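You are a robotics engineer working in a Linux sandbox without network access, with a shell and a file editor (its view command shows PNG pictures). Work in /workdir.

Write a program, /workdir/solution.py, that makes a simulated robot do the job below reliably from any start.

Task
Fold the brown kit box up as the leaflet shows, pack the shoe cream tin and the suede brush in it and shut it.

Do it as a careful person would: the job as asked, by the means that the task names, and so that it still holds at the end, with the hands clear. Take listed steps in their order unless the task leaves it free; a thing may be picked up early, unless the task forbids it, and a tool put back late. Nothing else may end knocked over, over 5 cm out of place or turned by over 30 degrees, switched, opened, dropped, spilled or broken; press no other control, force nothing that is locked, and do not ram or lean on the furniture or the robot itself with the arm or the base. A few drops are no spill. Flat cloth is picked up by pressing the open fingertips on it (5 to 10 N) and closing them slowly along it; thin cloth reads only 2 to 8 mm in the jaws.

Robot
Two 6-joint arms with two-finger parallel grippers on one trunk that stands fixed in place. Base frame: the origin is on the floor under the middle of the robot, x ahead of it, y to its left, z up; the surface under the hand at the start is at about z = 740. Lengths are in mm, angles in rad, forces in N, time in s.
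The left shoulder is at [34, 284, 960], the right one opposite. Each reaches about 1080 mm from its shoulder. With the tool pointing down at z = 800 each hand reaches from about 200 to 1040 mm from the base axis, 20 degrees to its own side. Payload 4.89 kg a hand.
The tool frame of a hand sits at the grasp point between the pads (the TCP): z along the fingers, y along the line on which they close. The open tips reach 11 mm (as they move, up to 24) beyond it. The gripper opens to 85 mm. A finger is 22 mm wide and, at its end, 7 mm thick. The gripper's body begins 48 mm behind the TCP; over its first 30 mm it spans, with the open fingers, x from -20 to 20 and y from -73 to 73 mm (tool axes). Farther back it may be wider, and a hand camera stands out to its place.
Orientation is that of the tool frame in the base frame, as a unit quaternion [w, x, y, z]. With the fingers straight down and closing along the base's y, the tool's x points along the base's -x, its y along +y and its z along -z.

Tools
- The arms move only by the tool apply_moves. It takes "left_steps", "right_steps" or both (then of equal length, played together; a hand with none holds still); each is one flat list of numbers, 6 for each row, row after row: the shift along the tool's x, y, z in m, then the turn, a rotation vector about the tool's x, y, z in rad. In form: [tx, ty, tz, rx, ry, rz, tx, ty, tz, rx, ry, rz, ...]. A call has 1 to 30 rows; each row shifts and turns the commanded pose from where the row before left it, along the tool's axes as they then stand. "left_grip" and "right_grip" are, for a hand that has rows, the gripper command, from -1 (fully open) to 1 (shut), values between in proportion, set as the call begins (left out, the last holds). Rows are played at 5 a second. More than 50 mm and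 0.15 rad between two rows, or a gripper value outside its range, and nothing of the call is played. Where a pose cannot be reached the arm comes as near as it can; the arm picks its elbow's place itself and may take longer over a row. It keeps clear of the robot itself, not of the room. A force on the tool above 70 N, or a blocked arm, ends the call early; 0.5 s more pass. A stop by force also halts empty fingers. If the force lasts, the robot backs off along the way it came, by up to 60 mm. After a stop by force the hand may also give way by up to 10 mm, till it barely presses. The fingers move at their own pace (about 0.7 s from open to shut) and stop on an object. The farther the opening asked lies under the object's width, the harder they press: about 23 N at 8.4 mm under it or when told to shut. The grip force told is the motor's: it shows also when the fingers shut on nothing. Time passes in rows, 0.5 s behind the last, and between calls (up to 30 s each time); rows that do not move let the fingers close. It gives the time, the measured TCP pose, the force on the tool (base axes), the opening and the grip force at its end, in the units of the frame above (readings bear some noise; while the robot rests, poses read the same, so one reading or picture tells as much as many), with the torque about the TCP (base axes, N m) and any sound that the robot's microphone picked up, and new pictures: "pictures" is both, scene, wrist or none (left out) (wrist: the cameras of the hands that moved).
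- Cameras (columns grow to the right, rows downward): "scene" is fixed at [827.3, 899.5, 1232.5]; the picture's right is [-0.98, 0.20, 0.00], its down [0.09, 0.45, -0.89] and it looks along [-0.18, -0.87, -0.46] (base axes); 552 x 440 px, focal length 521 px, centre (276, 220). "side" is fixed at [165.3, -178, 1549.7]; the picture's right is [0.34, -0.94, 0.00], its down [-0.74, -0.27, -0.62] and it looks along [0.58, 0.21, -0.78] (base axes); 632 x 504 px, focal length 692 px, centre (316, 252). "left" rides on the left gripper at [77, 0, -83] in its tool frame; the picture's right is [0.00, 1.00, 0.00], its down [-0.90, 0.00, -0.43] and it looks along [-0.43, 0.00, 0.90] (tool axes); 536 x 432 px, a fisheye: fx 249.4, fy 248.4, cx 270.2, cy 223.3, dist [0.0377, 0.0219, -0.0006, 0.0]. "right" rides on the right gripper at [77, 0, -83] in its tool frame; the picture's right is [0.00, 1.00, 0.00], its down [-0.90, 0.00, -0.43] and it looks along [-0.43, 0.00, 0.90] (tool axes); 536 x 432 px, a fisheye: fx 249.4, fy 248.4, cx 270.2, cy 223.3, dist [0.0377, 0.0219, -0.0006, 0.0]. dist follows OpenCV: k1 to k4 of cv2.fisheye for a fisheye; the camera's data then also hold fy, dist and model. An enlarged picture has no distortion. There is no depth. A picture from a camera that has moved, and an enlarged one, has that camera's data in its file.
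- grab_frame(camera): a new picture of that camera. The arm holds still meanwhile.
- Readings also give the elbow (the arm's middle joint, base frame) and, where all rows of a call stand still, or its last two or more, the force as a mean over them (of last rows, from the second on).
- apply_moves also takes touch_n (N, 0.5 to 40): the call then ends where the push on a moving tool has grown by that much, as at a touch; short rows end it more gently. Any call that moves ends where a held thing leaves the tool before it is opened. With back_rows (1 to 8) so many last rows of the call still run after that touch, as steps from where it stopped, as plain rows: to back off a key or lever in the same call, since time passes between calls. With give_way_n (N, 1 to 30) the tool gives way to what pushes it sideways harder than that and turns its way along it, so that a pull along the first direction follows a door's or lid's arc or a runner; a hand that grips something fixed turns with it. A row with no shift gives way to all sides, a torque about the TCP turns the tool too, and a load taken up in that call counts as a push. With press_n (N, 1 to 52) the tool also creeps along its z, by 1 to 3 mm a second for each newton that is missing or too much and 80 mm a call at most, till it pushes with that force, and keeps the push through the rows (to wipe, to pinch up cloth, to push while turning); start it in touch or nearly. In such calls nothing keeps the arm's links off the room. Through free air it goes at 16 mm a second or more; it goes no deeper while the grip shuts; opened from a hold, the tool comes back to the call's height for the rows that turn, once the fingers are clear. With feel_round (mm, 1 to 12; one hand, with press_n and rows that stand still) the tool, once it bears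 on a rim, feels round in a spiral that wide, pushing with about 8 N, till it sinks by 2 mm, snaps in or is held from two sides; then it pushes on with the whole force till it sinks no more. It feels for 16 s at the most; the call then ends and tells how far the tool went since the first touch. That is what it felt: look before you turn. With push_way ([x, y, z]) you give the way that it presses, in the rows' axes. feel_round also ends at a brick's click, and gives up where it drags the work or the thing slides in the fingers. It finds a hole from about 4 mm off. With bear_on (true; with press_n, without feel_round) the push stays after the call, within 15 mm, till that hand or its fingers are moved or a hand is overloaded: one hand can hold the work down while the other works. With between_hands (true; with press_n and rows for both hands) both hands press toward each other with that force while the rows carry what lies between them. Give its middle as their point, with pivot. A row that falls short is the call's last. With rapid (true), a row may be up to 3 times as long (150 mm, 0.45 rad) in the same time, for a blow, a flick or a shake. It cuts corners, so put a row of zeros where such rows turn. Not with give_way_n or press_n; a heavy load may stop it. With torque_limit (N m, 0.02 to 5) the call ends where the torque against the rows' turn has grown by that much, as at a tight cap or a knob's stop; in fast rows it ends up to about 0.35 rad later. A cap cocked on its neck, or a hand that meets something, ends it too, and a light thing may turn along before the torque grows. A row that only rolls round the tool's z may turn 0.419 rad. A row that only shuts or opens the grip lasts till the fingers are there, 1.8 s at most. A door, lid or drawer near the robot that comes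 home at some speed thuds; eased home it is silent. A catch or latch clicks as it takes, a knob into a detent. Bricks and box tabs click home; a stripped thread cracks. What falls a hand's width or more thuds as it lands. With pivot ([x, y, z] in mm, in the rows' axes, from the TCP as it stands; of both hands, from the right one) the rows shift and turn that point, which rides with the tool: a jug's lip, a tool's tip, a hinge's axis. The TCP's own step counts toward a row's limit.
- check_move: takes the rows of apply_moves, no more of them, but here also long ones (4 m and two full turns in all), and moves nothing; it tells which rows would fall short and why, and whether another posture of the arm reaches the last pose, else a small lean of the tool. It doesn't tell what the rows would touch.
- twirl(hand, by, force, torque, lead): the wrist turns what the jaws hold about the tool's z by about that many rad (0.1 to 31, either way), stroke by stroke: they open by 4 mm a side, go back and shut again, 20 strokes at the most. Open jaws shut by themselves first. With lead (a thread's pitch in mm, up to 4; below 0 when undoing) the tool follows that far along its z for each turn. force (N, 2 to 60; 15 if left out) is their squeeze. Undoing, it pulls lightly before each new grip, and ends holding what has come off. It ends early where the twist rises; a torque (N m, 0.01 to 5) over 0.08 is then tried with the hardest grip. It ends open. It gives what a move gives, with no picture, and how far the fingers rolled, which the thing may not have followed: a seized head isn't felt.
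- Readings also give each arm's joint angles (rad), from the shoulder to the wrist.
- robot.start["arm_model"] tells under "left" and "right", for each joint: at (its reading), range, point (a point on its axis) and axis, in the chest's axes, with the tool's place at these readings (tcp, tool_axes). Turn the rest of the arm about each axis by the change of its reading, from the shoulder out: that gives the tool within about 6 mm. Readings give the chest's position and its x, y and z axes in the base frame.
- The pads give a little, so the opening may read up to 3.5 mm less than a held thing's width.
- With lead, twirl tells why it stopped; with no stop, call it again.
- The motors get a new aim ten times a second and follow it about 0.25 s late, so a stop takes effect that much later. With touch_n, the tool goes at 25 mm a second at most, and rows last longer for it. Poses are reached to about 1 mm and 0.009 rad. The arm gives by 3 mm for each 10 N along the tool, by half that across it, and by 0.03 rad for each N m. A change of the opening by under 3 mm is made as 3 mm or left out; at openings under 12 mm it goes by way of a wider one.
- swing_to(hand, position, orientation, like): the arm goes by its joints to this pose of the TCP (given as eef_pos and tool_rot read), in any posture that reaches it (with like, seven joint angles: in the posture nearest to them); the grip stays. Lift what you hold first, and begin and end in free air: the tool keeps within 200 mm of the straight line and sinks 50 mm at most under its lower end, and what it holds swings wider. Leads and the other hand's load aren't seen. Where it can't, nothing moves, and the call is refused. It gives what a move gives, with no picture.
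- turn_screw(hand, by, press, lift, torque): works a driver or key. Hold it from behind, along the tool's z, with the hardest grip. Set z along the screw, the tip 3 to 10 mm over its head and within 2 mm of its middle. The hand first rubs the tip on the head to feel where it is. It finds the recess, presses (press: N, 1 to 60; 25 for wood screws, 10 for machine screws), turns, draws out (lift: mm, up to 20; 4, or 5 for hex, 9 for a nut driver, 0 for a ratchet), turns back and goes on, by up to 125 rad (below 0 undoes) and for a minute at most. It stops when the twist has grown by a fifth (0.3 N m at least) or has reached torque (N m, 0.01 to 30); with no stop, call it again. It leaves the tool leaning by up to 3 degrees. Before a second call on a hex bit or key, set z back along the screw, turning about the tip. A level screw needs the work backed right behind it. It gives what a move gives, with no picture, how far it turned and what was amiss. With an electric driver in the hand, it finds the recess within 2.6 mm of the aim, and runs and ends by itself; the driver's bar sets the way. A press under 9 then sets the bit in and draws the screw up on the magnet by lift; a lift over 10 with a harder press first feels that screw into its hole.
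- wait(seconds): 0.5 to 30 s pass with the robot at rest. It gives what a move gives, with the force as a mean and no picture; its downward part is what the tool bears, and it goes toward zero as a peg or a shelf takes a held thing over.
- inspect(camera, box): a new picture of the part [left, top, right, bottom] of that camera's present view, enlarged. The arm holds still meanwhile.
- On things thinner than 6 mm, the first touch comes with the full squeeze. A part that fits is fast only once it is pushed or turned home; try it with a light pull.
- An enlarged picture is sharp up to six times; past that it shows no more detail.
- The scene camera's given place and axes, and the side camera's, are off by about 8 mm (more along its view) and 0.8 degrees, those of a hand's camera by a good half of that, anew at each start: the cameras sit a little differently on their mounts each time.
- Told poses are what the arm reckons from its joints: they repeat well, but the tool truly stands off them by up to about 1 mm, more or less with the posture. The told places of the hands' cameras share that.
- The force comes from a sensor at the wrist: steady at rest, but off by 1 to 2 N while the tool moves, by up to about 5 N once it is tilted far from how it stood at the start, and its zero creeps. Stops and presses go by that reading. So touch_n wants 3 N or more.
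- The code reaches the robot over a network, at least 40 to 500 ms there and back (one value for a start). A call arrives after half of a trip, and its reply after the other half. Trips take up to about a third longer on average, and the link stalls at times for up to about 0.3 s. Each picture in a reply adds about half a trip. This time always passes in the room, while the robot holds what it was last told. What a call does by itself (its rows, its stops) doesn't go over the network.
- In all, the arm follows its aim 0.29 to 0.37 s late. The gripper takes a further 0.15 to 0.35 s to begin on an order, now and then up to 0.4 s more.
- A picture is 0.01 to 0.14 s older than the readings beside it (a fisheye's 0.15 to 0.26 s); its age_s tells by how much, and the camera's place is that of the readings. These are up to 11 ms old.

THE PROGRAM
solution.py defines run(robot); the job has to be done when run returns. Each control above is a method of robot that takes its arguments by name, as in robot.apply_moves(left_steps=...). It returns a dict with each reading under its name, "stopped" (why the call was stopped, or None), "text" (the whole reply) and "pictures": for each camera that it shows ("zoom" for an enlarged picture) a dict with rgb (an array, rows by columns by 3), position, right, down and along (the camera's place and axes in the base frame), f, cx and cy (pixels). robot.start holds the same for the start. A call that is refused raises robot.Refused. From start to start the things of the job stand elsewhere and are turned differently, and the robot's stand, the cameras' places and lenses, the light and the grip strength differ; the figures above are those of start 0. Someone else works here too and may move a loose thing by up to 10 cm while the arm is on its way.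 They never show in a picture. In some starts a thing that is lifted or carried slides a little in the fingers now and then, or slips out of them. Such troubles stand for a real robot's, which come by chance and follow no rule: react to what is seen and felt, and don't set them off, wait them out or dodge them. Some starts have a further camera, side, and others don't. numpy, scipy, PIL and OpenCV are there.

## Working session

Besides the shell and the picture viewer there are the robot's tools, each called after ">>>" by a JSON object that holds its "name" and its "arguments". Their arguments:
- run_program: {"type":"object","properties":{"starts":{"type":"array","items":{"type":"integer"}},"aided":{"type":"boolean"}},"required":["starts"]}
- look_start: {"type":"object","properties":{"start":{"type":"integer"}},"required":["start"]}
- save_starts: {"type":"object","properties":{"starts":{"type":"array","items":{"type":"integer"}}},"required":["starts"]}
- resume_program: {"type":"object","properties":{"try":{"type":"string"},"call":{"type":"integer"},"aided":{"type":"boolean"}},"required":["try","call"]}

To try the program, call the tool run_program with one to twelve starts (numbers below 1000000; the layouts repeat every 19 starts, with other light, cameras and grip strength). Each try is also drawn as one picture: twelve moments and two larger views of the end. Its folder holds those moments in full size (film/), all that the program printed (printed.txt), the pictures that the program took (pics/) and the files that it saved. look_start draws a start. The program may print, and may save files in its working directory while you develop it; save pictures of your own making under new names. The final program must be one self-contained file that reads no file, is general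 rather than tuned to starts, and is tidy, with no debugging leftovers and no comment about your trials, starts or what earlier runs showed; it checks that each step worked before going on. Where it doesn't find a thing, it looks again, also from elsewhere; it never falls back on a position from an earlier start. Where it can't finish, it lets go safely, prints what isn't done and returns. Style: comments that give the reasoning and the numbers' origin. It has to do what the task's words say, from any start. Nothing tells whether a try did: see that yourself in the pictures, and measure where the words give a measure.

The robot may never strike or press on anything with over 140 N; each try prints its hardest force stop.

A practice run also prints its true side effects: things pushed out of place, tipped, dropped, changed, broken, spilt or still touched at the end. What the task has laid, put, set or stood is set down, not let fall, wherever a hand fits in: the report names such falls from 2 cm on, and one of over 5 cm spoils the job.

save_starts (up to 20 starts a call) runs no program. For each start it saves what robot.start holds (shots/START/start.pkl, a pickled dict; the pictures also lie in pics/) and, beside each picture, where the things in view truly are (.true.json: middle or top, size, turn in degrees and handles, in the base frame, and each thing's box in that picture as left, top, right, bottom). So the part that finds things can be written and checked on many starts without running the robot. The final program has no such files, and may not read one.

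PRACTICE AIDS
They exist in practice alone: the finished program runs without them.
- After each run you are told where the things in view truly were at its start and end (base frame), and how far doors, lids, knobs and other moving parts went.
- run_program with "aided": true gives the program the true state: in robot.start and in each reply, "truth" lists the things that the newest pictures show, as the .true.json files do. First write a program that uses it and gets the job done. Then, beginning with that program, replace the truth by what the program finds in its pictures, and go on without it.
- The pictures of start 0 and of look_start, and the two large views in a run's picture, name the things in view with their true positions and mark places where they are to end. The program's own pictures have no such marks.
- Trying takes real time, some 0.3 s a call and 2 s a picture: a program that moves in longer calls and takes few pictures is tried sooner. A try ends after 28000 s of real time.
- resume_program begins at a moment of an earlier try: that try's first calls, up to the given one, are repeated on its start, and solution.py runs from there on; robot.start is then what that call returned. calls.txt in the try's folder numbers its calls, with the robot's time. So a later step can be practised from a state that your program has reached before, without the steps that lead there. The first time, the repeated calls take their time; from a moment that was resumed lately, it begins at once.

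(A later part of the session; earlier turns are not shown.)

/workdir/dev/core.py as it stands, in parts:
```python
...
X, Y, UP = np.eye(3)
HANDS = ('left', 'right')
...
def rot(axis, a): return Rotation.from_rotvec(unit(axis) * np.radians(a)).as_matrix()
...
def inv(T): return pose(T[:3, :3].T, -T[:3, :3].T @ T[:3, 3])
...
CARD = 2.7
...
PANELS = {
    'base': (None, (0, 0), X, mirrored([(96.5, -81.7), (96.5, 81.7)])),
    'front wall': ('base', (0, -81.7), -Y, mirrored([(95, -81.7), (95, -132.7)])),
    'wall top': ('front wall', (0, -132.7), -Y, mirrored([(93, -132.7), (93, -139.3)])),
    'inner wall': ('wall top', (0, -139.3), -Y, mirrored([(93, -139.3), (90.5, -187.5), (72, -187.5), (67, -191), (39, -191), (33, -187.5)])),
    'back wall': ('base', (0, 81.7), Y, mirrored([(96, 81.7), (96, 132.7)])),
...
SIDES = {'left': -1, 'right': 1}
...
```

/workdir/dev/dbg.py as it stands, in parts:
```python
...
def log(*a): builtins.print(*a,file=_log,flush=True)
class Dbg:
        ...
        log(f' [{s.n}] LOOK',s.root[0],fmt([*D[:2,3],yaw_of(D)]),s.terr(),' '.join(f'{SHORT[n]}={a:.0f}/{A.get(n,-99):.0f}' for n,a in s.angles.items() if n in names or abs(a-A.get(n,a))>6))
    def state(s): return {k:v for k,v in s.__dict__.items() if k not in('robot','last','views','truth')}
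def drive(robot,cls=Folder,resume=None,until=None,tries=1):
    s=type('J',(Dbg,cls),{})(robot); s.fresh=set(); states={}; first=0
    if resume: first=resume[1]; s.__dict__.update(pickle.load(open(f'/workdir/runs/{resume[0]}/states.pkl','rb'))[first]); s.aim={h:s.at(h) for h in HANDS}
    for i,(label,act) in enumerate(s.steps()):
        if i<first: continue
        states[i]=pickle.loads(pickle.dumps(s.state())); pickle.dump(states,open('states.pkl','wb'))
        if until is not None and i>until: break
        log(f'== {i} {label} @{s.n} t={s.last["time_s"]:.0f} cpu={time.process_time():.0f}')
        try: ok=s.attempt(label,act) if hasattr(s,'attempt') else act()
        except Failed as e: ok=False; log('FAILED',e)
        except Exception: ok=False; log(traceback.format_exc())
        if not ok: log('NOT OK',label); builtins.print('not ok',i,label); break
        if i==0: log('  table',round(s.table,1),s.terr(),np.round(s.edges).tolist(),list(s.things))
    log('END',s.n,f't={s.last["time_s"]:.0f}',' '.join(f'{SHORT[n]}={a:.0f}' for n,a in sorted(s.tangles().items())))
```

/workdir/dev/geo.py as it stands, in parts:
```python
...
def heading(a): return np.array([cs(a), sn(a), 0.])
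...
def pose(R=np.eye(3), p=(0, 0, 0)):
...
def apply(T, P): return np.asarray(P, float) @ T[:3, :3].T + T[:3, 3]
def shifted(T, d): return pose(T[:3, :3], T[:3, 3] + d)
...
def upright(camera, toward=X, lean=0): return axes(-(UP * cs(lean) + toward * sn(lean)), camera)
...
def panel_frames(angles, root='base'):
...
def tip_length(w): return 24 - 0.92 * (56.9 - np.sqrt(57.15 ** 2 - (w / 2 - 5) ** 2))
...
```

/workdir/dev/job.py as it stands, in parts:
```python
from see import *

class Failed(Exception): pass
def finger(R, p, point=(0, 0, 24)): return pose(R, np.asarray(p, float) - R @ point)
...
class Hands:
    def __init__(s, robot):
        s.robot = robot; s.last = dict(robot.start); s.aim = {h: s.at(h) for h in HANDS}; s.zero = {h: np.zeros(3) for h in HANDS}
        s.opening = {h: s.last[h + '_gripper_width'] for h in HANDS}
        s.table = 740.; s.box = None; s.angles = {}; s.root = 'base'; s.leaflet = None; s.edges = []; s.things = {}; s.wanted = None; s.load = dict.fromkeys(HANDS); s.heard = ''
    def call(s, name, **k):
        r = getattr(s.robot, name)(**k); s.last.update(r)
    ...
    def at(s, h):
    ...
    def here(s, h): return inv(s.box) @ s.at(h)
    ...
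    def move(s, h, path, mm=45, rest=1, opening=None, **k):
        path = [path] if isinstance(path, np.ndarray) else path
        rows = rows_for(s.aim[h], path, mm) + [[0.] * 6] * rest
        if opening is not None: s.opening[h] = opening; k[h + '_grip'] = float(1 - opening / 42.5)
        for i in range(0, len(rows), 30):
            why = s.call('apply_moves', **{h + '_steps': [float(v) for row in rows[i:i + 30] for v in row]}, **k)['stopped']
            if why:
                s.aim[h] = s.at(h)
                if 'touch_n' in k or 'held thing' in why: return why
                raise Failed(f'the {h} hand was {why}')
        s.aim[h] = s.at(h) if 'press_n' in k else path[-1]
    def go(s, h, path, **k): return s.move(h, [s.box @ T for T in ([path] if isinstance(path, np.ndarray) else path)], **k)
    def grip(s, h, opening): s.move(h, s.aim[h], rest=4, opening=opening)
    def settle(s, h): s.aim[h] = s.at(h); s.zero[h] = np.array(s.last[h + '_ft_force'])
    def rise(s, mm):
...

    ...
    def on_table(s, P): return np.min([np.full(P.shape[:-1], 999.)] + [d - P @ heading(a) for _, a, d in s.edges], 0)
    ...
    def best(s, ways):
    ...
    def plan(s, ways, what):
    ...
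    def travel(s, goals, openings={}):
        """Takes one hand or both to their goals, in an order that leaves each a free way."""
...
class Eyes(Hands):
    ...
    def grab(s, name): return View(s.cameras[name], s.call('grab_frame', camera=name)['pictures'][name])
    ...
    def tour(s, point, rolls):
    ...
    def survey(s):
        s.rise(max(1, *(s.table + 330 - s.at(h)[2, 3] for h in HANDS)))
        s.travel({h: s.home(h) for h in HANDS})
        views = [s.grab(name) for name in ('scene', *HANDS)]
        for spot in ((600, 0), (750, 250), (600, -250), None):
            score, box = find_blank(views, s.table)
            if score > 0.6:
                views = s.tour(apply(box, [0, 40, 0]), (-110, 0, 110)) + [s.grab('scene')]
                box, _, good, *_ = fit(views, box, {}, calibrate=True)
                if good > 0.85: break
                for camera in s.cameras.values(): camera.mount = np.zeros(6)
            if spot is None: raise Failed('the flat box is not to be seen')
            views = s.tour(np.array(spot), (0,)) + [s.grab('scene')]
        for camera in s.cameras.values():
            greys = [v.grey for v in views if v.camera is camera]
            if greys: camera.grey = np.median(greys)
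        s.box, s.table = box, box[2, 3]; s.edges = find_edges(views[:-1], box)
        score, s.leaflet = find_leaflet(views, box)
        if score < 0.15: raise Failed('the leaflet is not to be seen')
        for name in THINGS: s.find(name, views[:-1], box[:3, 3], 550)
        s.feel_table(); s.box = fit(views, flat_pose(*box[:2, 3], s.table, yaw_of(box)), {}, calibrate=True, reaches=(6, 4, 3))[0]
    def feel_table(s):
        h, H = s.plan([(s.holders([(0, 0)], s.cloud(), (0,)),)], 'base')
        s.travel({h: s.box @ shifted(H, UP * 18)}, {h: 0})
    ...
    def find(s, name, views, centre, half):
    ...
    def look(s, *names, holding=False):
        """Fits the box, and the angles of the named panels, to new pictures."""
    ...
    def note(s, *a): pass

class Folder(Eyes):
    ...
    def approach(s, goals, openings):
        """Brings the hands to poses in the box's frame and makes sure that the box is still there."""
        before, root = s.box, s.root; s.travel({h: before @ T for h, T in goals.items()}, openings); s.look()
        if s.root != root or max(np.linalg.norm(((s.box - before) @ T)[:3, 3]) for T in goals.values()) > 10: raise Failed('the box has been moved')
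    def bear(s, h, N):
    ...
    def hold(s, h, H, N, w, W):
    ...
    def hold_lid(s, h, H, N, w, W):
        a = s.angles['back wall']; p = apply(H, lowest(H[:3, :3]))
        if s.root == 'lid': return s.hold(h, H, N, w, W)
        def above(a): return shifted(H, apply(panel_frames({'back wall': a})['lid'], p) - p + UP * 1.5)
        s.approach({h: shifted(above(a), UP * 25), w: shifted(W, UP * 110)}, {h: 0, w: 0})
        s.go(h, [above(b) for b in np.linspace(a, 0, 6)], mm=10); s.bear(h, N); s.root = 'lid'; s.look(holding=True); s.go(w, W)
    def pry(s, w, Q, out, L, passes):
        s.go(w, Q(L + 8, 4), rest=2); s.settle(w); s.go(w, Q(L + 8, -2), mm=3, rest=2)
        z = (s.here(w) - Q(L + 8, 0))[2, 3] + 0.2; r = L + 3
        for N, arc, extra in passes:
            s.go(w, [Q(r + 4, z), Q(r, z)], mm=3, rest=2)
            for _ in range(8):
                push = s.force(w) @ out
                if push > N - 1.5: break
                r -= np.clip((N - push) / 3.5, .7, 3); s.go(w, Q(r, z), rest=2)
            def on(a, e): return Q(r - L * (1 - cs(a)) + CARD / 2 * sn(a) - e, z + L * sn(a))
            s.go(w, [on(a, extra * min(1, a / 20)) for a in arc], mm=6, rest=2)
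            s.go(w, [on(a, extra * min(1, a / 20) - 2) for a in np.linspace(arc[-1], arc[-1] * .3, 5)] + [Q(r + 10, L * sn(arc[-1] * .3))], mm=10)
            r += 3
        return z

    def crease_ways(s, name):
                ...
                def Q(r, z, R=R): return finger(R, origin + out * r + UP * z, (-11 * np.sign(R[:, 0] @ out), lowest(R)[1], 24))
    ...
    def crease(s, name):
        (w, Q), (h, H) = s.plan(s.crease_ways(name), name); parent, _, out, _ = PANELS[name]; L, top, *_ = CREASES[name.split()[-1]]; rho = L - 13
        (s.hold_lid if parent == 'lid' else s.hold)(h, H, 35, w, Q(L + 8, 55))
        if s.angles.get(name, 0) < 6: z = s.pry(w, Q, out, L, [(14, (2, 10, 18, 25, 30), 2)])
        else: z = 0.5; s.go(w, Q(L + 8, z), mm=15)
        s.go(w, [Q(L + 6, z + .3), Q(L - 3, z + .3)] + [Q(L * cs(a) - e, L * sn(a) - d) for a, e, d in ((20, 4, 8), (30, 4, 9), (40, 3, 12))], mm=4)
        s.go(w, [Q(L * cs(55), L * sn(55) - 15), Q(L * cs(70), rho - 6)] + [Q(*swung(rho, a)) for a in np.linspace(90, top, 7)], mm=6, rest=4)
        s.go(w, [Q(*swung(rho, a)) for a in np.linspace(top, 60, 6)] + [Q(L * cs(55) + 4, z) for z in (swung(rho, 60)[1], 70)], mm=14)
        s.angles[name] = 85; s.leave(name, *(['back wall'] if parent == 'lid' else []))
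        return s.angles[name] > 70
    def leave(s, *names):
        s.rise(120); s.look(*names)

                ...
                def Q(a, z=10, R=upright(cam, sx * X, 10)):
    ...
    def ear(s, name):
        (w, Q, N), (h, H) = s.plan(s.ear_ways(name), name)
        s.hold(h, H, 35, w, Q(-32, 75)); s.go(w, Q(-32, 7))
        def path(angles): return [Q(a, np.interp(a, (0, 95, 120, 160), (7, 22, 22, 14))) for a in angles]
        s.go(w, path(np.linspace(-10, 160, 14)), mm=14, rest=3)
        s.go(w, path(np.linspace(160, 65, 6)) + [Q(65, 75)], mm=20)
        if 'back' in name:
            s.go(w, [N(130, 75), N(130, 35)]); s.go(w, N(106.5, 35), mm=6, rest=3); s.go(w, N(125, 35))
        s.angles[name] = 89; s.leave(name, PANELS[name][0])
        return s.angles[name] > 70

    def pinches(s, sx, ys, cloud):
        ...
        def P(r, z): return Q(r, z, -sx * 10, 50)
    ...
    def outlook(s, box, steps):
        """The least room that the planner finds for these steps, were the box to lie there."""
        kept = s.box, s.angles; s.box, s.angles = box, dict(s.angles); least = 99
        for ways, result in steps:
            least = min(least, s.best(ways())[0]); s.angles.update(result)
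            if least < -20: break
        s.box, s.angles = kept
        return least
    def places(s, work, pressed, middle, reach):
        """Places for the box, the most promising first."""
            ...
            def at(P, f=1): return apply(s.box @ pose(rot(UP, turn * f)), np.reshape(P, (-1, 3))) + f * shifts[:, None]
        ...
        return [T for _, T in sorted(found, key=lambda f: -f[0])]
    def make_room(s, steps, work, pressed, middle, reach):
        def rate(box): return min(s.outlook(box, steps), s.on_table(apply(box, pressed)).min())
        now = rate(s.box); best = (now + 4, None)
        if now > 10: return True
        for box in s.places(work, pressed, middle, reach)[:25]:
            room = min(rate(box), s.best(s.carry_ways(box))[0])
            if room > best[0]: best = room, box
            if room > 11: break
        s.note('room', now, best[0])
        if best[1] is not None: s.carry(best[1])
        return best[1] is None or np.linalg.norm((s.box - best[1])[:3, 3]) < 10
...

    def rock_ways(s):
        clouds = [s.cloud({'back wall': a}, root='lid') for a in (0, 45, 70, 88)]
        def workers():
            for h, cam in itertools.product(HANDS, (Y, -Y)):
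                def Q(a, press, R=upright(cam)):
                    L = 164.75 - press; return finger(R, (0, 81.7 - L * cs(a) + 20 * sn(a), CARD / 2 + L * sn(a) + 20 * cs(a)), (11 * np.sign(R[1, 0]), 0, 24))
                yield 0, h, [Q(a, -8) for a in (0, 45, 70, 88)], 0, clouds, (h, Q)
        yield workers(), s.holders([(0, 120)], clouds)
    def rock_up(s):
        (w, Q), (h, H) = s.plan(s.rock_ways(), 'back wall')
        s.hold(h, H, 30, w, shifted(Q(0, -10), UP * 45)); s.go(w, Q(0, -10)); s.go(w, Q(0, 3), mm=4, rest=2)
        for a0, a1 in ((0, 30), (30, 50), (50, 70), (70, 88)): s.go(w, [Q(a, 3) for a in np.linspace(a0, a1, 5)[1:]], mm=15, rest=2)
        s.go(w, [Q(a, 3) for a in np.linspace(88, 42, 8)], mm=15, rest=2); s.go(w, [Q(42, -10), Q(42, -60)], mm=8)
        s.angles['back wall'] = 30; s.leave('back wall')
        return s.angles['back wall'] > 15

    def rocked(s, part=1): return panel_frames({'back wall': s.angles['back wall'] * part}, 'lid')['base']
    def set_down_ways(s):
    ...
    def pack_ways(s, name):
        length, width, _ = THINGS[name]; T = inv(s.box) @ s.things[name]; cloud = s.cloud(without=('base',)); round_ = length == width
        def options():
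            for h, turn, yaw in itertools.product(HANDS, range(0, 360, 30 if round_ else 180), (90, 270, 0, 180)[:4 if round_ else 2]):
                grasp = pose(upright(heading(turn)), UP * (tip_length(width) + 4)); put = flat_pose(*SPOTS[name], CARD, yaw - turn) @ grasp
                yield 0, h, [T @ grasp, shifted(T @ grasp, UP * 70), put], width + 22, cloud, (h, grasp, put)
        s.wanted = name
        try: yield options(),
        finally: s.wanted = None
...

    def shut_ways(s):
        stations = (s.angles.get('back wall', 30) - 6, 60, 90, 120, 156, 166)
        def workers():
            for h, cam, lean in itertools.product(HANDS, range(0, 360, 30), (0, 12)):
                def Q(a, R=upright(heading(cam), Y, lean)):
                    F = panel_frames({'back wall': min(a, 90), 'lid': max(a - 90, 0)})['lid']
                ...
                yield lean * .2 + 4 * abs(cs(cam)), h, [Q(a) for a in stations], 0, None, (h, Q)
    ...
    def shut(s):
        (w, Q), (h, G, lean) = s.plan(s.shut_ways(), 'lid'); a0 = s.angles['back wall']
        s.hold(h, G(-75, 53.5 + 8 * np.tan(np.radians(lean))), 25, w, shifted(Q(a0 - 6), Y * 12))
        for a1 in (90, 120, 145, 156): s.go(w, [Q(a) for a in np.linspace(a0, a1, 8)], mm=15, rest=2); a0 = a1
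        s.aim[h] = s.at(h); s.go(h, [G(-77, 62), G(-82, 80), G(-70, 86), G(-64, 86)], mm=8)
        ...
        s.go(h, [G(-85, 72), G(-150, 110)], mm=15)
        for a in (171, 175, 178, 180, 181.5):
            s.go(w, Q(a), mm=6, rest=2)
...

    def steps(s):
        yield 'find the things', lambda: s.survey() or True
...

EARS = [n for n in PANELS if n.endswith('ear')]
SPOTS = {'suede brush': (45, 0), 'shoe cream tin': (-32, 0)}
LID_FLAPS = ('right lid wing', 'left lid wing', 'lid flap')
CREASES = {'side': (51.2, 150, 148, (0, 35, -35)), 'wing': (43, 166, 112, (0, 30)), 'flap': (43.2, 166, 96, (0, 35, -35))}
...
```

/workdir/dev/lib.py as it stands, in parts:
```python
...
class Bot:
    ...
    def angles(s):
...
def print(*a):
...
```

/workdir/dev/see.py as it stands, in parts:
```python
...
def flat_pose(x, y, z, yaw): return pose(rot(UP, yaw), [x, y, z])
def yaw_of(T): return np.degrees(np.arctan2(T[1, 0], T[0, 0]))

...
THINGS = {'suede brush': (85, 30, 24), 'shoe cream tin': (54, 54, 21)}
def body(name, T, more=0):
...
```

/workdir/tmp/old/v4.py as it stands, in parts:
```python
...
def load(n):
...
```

View /workdir/tmp/m.png

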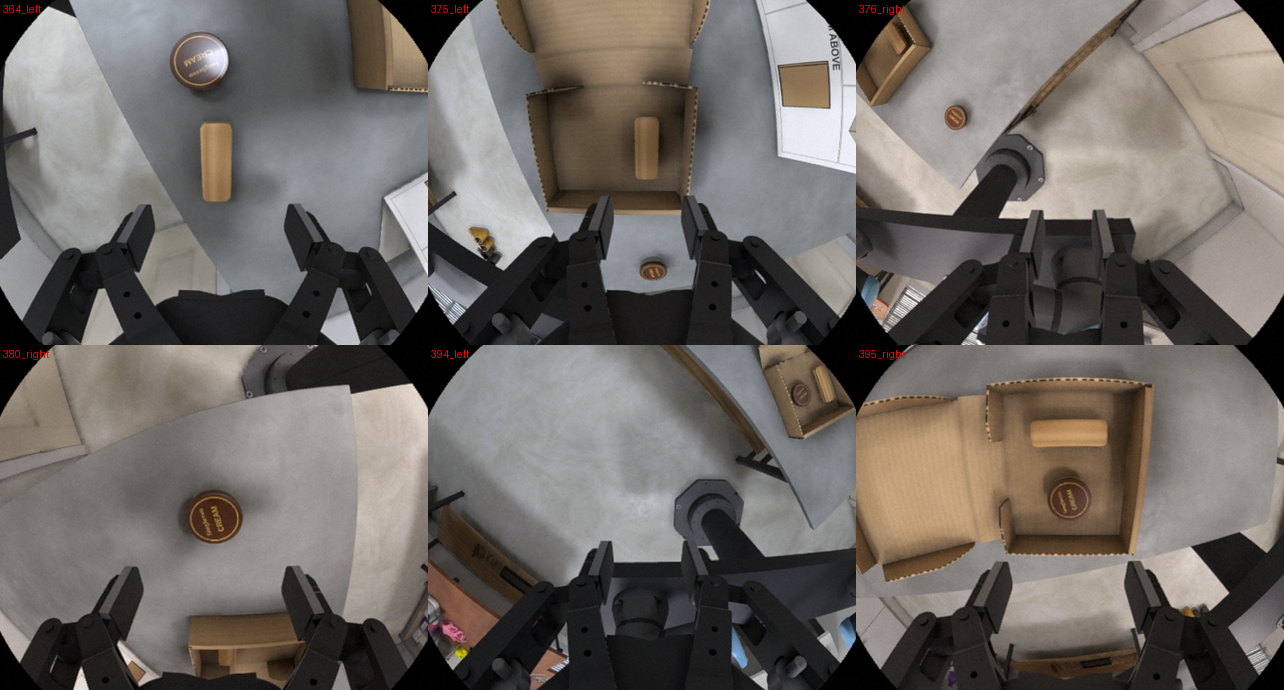

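```bash
cd /workdir && python3 - <<'E'
p='dev/job.py'; t=open(p).read()
def cut(a,b,new):
    global t
    i=t.index(a); j=t.index(b,i) if b else len(t); t=t[:i]+new+t[j:]
def rep(a,b):
    global t
    assert a in t, a
    t=t.replace(a,b)
rep("""        s.go(w, Q(L + 8, 4), rest=2); s.settle(w); s.go(w, Q(L + 8, -2), mm=3, rest=2)
        z = (s.here(w) - Q(L + 8, 0))[2, 3] + 0.2; r = L + 3
""","""        s.go(w, Q(L + 8, 6), rest=2); s.settle(w); r = L + 1
        z = (s.here(w) - Q(L + 8, 0))[2, 3] if s.go(w, Q(L + 8, -6), mm=2, touch_n=4) else 0
        if z > 3.5: raise Failed('something lies beside the edge')
""")
rep("""            r += 3
        return z""","""            r += 2
        return z""")
cut("    def make_room(s,","    def rock_ways(s):",'''    def make_room(s, steps, zone):
        def rate(box): return min(s.outlook(box, steps), s.on_table(apply(box, zone[1])).min())
        now = rate(s.box); best = (now + 4, None)
        if now > 10: return
        for box in s.places(*zone)[:25]:
            room = min(rate(box), s.best(s.carry_ways(box))[0])
            if room > best[0]: best = room, box
            if room > 11: break
        s.note('room', now, best[0])
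        if best[1] is not None: s.carry(best[1])
    def rocked(s, part=1): return panel_frames({'back wall': s.angles.get('back wall', 0) * part}, s.root)['base']
    def carry_ways(s, box):
        def options(side, sx):
            cloud = s.cloud(without=[n for n in PANELS if side in n and 'lid' not in n or n == 'base'])
            for cost, h, (H,), w, *_ in s.pinches(sx, (20, -20), None):
                yield cost, h, [s.rocked() @ H, inv(s.box) @ box @ H], w, [cloud, None], (h, shifted(H, UP * 12))
        yield [o for side, sx in SIDES.items() if s.angles.get(side + ' side', 0) > 60 for o in options(side, sx)],
    def carry(s, box):
        h, H = s.plan(s.carry_ways(box), 'wall'); s.approach({h: s.rocked() @ shifted(H, UP * 60)}, {h: 45})
        s.go(h, s.rocked() @ H); s.grip(h, 0); start = s.box; turn = yaw_of(inv(start) @ box)
        s.move(h, [shifted(start @ pose(rot(UP, turn * f)), f * (box - start)[:3, 3]) @ s.rocked(1 - f) @ H for f in np.linspace(0, 1, 9)], mm=15, rest=2)
        s.grip(h, 30); s.box = box; s.move(h, shifted(s.aim[h], UP * 150), rest=2); s.look()
    def set_down(s):
        if s.root == 'lid': s.carry(s.box)
        return s.root == 'base'

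''')
cut("    def rocked(s, part=1): return panel_frames({'back wall': s.angles['back wall'] * part}, 'lid')","    def shut_ways(s):",'''    def in_tray(s, P): return (abs(apply(inv(s.box), P)[..., :2] - (0, 3)) < (93, 75)).all()
    def pack_ways(s, name):
        length, width, _ = THINGS[name]; T = inv(s.box) @ s.things[name]; cloud = s.cloud(without=('base',), root='base'); round_ = length == width
        others = [apply(inv(s.box), P[:3, 3])[0] for n, P in s.things.items() if n != name and s.in_tray(P[:3, 3])]
        x = -38 * np.sign(others[0]) if others else 45
        def options():
            for h, turn, yaw in itertools.product(HANDS, range(0, 360, 30 if round_ else 180), (90, 270, 0, 180)[:4 if round_ else 2]):
                grasp = pose(upright(heading(turn)), UP * (tip_length(width) + 4)); put = flat_pose(x, 0, CARD, yaw - turn) @ grasp
                jaws = apply(s.box @ T @ grasp, [(a, b * (width / 2 + 18), 0) for a in (-11, 11) for b in (-1, 1)])
                if s.in_tray(jaws) or not s.in_tray(s.things[name][:3, 3]):
                    yield 0, h, [T @ grasp, shifted(T @ grasp, UP * 70), put], width + 22, cloud, (h, grasp, put)
        s.wanted = name
        try: yield options(),
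        finally: s.wanted = None
    def pack(s, name):
        if name not in s.things: s.spot(name)
        if s.in_tray(body(name, s.things[name], -6)) and s.best(s.pack_ways(name))[0] < 0: return True
        h, grasp, put = s.plan(s.pack_ways(name), name); width = THINGS[name][1]; before = s.things[name]
        s.travel({h: shifted(before @ grasp, UP * 90)}, {h: 85}); s.spot(name, [s.grab(h)])
        D = inv(before) @ s.things[name]; turn = (yaw_of(D) + 90) % 180 - 90 if THINGS[name][0] > width else 0
        if np.linalg.norm(D[:2, 3]) > 10 or abs(turn) > 12: raise Failed(f'the {name} has been moved')
        G = before @ flat_pose(*D[:2, 3], 0, turn) @ grasp
        s.move(h, shifted(G, UP * 35), rest=2, opening=width + 22)
        s.lost[name] = s.things.pop(name)[:3, 3]
        if s.move(h, G, mm=5, touch_n=6) and (s.at(h) - G)[2, 3] > 6: raise Failed(f'a finger came down on the {name}')
        s.grip(h, 0); s.load[h] = name
        try:
            s.move(h, shifted(G, UP * 70), mm=20); s.approach({h: shifted(put, UP * 70)}, {})
            s.go(h, shifted(put, UP * 25), mm=20, rest=2)
            if not s.go(h, shifted(put, -UP * 6), mm=3, touch_n=4): raise Failed(f'the {name} did not meet the floor of the tray')
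            s.things[name] = s.box @ put @ inv(grasp)
        finally: s.load[h] = None
        s.grip(h, width + 16); s.go(h, shifted(put, UP * 150), rest=2)
        return True
    def spot(s, name, views=()):
        centre = s.things[name][:3, 3] if name in s.things else s.lost.get(name, s.box[:3, 3])
        if views and s.find(name, views, centre, 170): return
        for half in (170, 500):
            if s.find(name, s.tour(centre, (-50, 50)), centre, half): return
        raise Failed(f'the {name} is not to be seen')

''')
rep("(171, 175, 178, 180, 181.5)","(171, 175, 178, 180)")
cut("    def steps(s):","EARS = [",'''    def next_side(s):
        flat = [n for n in ('left side', 'right side') if s.angles.get(n, 0) < 65]
        return max(flat or ['right side'], key=lambda n: min(s.best(s.crease_ways(n))[0], 10))
    def steps(s):
        def step(label, act, ways, name, result): return Step(label, lambda: act(name), lambda: ways(name), result)
        side = Step('side up', lambda: s.crease(s.next_side()), lambda: s.crease_ways(s.next_side()), {'left side': 80, 'right side': 80})
        tray = [side, *(step(n + ' in', s.ear, s.ear_ways, n, {n: 90}) for n in EARS), Step('front wall rolled over', s.front, s.front_ways, {})]
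        lid = [Step('back wall up', s.rock_up, s.rock_ways, {'back wall': 30}), *(step(n + ' in', s.crease, s.crease_ways, n, {n: 87}) for n in LID_FLAPS),
               Step('tray set down', s.set_down, lambda: s.carry_ways(s.box), {}),
               *(step(n + ' packed', s.pack, s.pack_ways, n, {}) for n in THINGS), Step('lid shut', s.shut, s.shut_ways, {})]
        yield Step('things found', s.survey, None, {}), None, False
        yield side, None, False
        for steps, zone in ((tray, TRAY_ZONE), (lid, LID_ZONE)):
            for i, one in enumerate(steps): yield one, (steps[i:], zone), i == 0
    def let_go(s):
        for h in HANDS:
            s.aim[h] = s.at(h)
            if s.width(h) > s.opening[h] + 1.5: s.grip(h, min(85, s.width(h) + 20))
        s.rise(max(1, *(s.table + 170 - s.at(h)[2, 3] for h in HANDS)))
    def attempt(s, step, ahead, first):
        for again in range(5):
            try:
                if again and s.box is not None:
                    s.let_go(); s.look(*s.unsure)
                if ahead and (first or again): s.make_room(*ahead)
                if step.act(): return True
                s.say(f'{step.label}: not yet')
            except (Failed, s.robot.Refused) as why: s.say(f'{step.label}: {why}')
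        return False
    def say(s, text): print(text)

Step = namedtuple('Step', 'label act ways result')
TRAY_ZONE = [(x, y, 0) for x in (-1, 1) for x, y in ((x * 167, 0), (x * 140, 110), (x * 140, -110))] + [(0, -205, 0)], [(-96, 30, 0), (96, 30, 0), (-50, -80, 0), (50, -80, 0)], (0, 0, 0), 860
LID_ZONE = [(-154, 215, 0), (154, 215, 0), (0, 348, 0), (0, -105, 0)], [(x, y, 0) for x in (-50, 50) for y in (-80, 82, 215)], (0, 215, 0), 935
''')
rep("SPOTS = {'suede brush': (45, 0), 'shoe cream tin': (-32, 0)}\n","")
rep("from see import *\n","from see import *\nfrom collections import namedtuple\n")
rep("""        for ways, result in steps:
            least = min(least, s.best(ways())[0]); s.angles.update(result)""","""        for step in steps:
            least = min(least, s.best(step.ways())[0]); s.angles.update(step.result)""")
rep("""kept = s.box, s.angles; s.box, s.angles = box, dict(s.angles); least = 99""","""kept = s.box, s.angles, s.root; s.box, s.angles = box, dict(s.angles); least = 99""")
rep("s.box, s.angles = kept","s.box, s.angles, s.root = kept")
rep("""        length, width, _ = THINGS[name]; T = inv(s.box) @ s.things[name]; cloud""","""        if name not in s.things: yield from s.carry_ways(s.box); return
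        length, width, _ = THINGS[name]; T = inv(s.box) @ s.things[name]; cloud""")
rep("s.heard = ''\n    def call","s.heard = ''; s.lost = {}; s.unsure = ()\n    def call")
rep("""                if 'touch_n' in k or 'held thing' in why: return why
                raise Failed(f'the {h} hand was {why}')
        s.aim[h] = s.at(h) if 'press_n' in k else path[-1]""","""            if s.load[h] and s.width(h) < 12: s.lost[s.load[h]] = s.at(h)[:3, 3]; raise Failed(f'the {s.load[h]} is not in the jaws')
            if why:
                if 'touch_n' in k or 'held thing' in why and not s.load[h]: return why
                raise Failed(f'the {h} hand was {why}')
        s.aim[h] = s.at(h) if 'press_n' in k else path[-1]""")
rep("calibrate=True, reaches=(6, 4, 3))[0]\n","calibrate=True, reaches=(6, 4, 3))[0]\n        return True\n")
# which angles are in doubt after a break-off
rep("""        (s.hold_lid if parent == 'lid' else s.hold)(h, H, 35, w, Q(L + 8, 55))
""","""        (s.hold_lid if parent == 'lid' else s.hold)(h, H, 35, w, Q(L + 8, 55)); s.unsure = name,
""")
rep("s.hold(h, H, 35, w, Q(-32, 75)); s.go","s.hold(h, H, 35, w, Q(-32, 75)); s.unsure = name, PANELS[name][0]; s.go")
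rep("s.look(holding=True)\n        s.pry(","s.look(holding=True)\n        s.unsure = 'front wall', 'wall top', 'inner wall', 'left side', 'right side'\n        s.pry(")
rep("s.hold(h, H, 30, w, shifted(Q(0, -10), UP * 45)); s.go","s.hold(h, H, 30, w, shifted(Q(0, -10), UP * 45)); s.unsure = 'back wall',; s.go")
rep("Y * 12))\n        for a1","Y * 12)); s.unsure = 'back wall', 'lid'\n        for a1")
rep("s.rise(120); s.look(*names)","s.rise(120); s.look(*names); s.unsure = ()")
open(p,'w').write(t)

p='dev/dbg.py'; t=open(p).read()
rep("for i,(label,act) in enumerate(s.steps()):","for i,job in enumerate(s.steps()):\n        label=job[0].label")
rep("ok=s.attempt(label,act) if hasattr(s,'attempt') else act()","ok=s.attempt(*job)")
rep("    def state(s)","""    def say(s,text):
        log(' RETRY',text); s.retries=getattr(s,'retries',0)+1
        if s.retries>s.most: raise SystemError('too many retries')
    def state(s)""")
rep("tries=1):\n","most=4):\n    Dbg.most=most\n")
open(p,'w').write(t)
E
grep -n "first side\|def steps" dev/job.py; cat tmp/fake.py | head -30; cat > solution.py <<'E'
import sys; sys.path.insert(0,'/workdir/dev')
from dbg import *
def run(robot): drive(robot)
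E
python3 -c "import sys; sys.path.insert(0,'dev'); import job"
```

```text
473:    def steps(s):
import sys,time,pickle; sys.path.insert(0,'/workdir/dev')
from job import *
LAY=pickle.load(open('/workdir/tmp/lays.pkl','rb'))
class Fake:
    def __init__(s):
        s.start={h+'_'+k:v for h in HANDS for k,v in dict(eef_pos=[500,250*ARM[h].side,1070],tool_rot=[0,0,1,0],ft_force=[0,0,0],gripper_width=85).items()}
    def apply_moves(s,**k):
        for h in HANDS:
            if h+'_steps' in k:
                w,x,y,z=s.start[h+'_tool_rot']; T=pose(Rotation.from_quat([x,y,z,w]).as_matrix(),s.start[h+'_eef_pos'])
                for r in np.reshape(k[h+'_steps'],(-1,6)): T=T@pose(Rotation.from_rotvec(r[3:]).as_matrix(),r[:3]*1000)
                q=Rotation.from_matrix(T[:3,:3]).as_quat(); s.start[h+'_tool_rot']=[q[3],*q[:3]]; s.start[h+'_eef_pos']=T[:3,3]
        return dict(s.start,text='',stopped=None)
def make(n,cls=Folder):
    s=cls(Fake()); s.__dict__.update({k:(v.copy()) for k,v in LAY[n].items()}); return s
def table(s,phase='AB'):
    out=[]; s.angles={}
    def m(w): out.append(s.best(w)[0])
    if 'A' in phase:
        m(s.crease_ways('left side')); s.angles['left side']=83; m(s.crease_ways('right side')); s.angles['right side']=83
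        for n in EARS: m(s.ear_ways(n)); s.angles[n]=90
        m(s.front_ways())
    if 'B' in phase:
        s.angles.update({n:90 for n in PANELS if 'lid' not in n and n not in('base','back wall')}); m(s.rock_ways()); s.angles['back wall']=30
        for n in('right lid wing','left lid wing','lid flap'): m(s.crease_ways(n)); s.angles[n]=87
        m(s.shut_ways())
    return ' '.join(f'{x:4.0f}' for x in out)
if __name__=='__main__':
    print('      LS   RS   LE   RE  FRO  ROC   RW   LW  FLA SHUT')
    for n in range(19):
```

```bash
cd /workdir && python3 - <<'E'
p='dev/job.py'; t=open(p).read()
def cut(a,b,new):
    global t
    i=t.index(a); j=t.index(b,i) if b else len(t); t=t[:i]+new+t[j:]
def rep(a,b):
    global t
    assert a in t, a
    t=t.replace(a,b)
cut("        s.grip(h, 0); s.load[h] = name\n","    def spot(s",'''        s.grip(h, 0); s.load[h] = name
        try:
            s.move(h, shifted(G, UP * 70), mm=20); s.approach({h: shifted(put, UP * 70)}, {}); s.lay(h, s.box @ put, grasp)
        except Failed:
            if s.load[h]: s.travel({h: shifted(G, UP * 70)}); s.lay(h, G, grasp)
            raise
        return True
    def lay(s, h, goal, grasp):
        name = s.load[h]; s.move(h, shifted(goal, UP * 25), mm=20, rest=2); s.settle(h)
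        if not s.move(h, shifted(goal, -UP * 8), mm=3, touch_n=4): raise Failed(f'the {name} met no ground')
        s.load[h] = None; s.things[name] = goal @ inv(grasp)
        s.grip(h, THINGS[name][1] + 16); s.move(h, shifted(goal, UP * 150), rest=2)
''')
rep("""            if s.load[h] and s.width(h) < 12: s.lost[s.load[h]] = s.at(h)[:3, 3]; raise Failed(f'the {s.load[h]} is not in the jaws')
            if why:
                if 'touch_n' in k or 'held thing' in why and not s.load[h]: return why
""","""            if s.load[h] and (s.width(h) < 12 or 'held thing' in (why or '')):
                name, s.load[h] = s.load[h], None; s.lost[name] = s.at(h)[:3, 3]
                raise Failed(f'the {name} is not in the jaws')
            if why:
                if 'touch_n' in k or 'held thing' in why: return why
""")
rep("openings); s.look()\n        if s.root","openings); s.look(holding=any(s.load.values()))\n        if s.root")
open(p,'w').write(t)
E
sed -n '/def move/,/def go/p' dev/job.py; python3 -c "import sys; sys.path.insert(0,'dev'); import job"
```

```text
    def move(s, h, path, mm=45, rest=1, opening=None, **k):
        path = [path] if isinstance(path, np.ndarray) else path
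        rows = rows_for(s.aim[h], path, mm) + [[0.] * 6] * rest
        if opening is not None: s.opening[h] = opening; k[h + '_grip'] = float(1 - opening / 42.5)
        for i in range(0, len(rows), 30):
            why = s.call('apply_moves', **{h + '_steps': [float(v) for row in rows[i:i + 30] for v in row]}, **k)['stopped']
            if why:
                s.aim[h] = s.at(h)
            if s.load[h] and (s.width(h) < 12 or 'held thing' in (why or '')):
                name, s.load[h] = s.load[h], None; s.lost[name] = s.at(h)[:3, 3]
                raise Failed(f'the {name} is not in the jaws')
            if why:
                if 'touch_n' in k or 'held thing' in why: return why
                raise Failed(f'the {h} hand was {why}')
        s.aim[h] = s.at(h) if 'press_n' in k else path[-1]
    def go(s, h, path, **k): return s.move(h, [s.box @ T for T in ([path] if isinstance(path, np.ndarray) else path)], **k)
```

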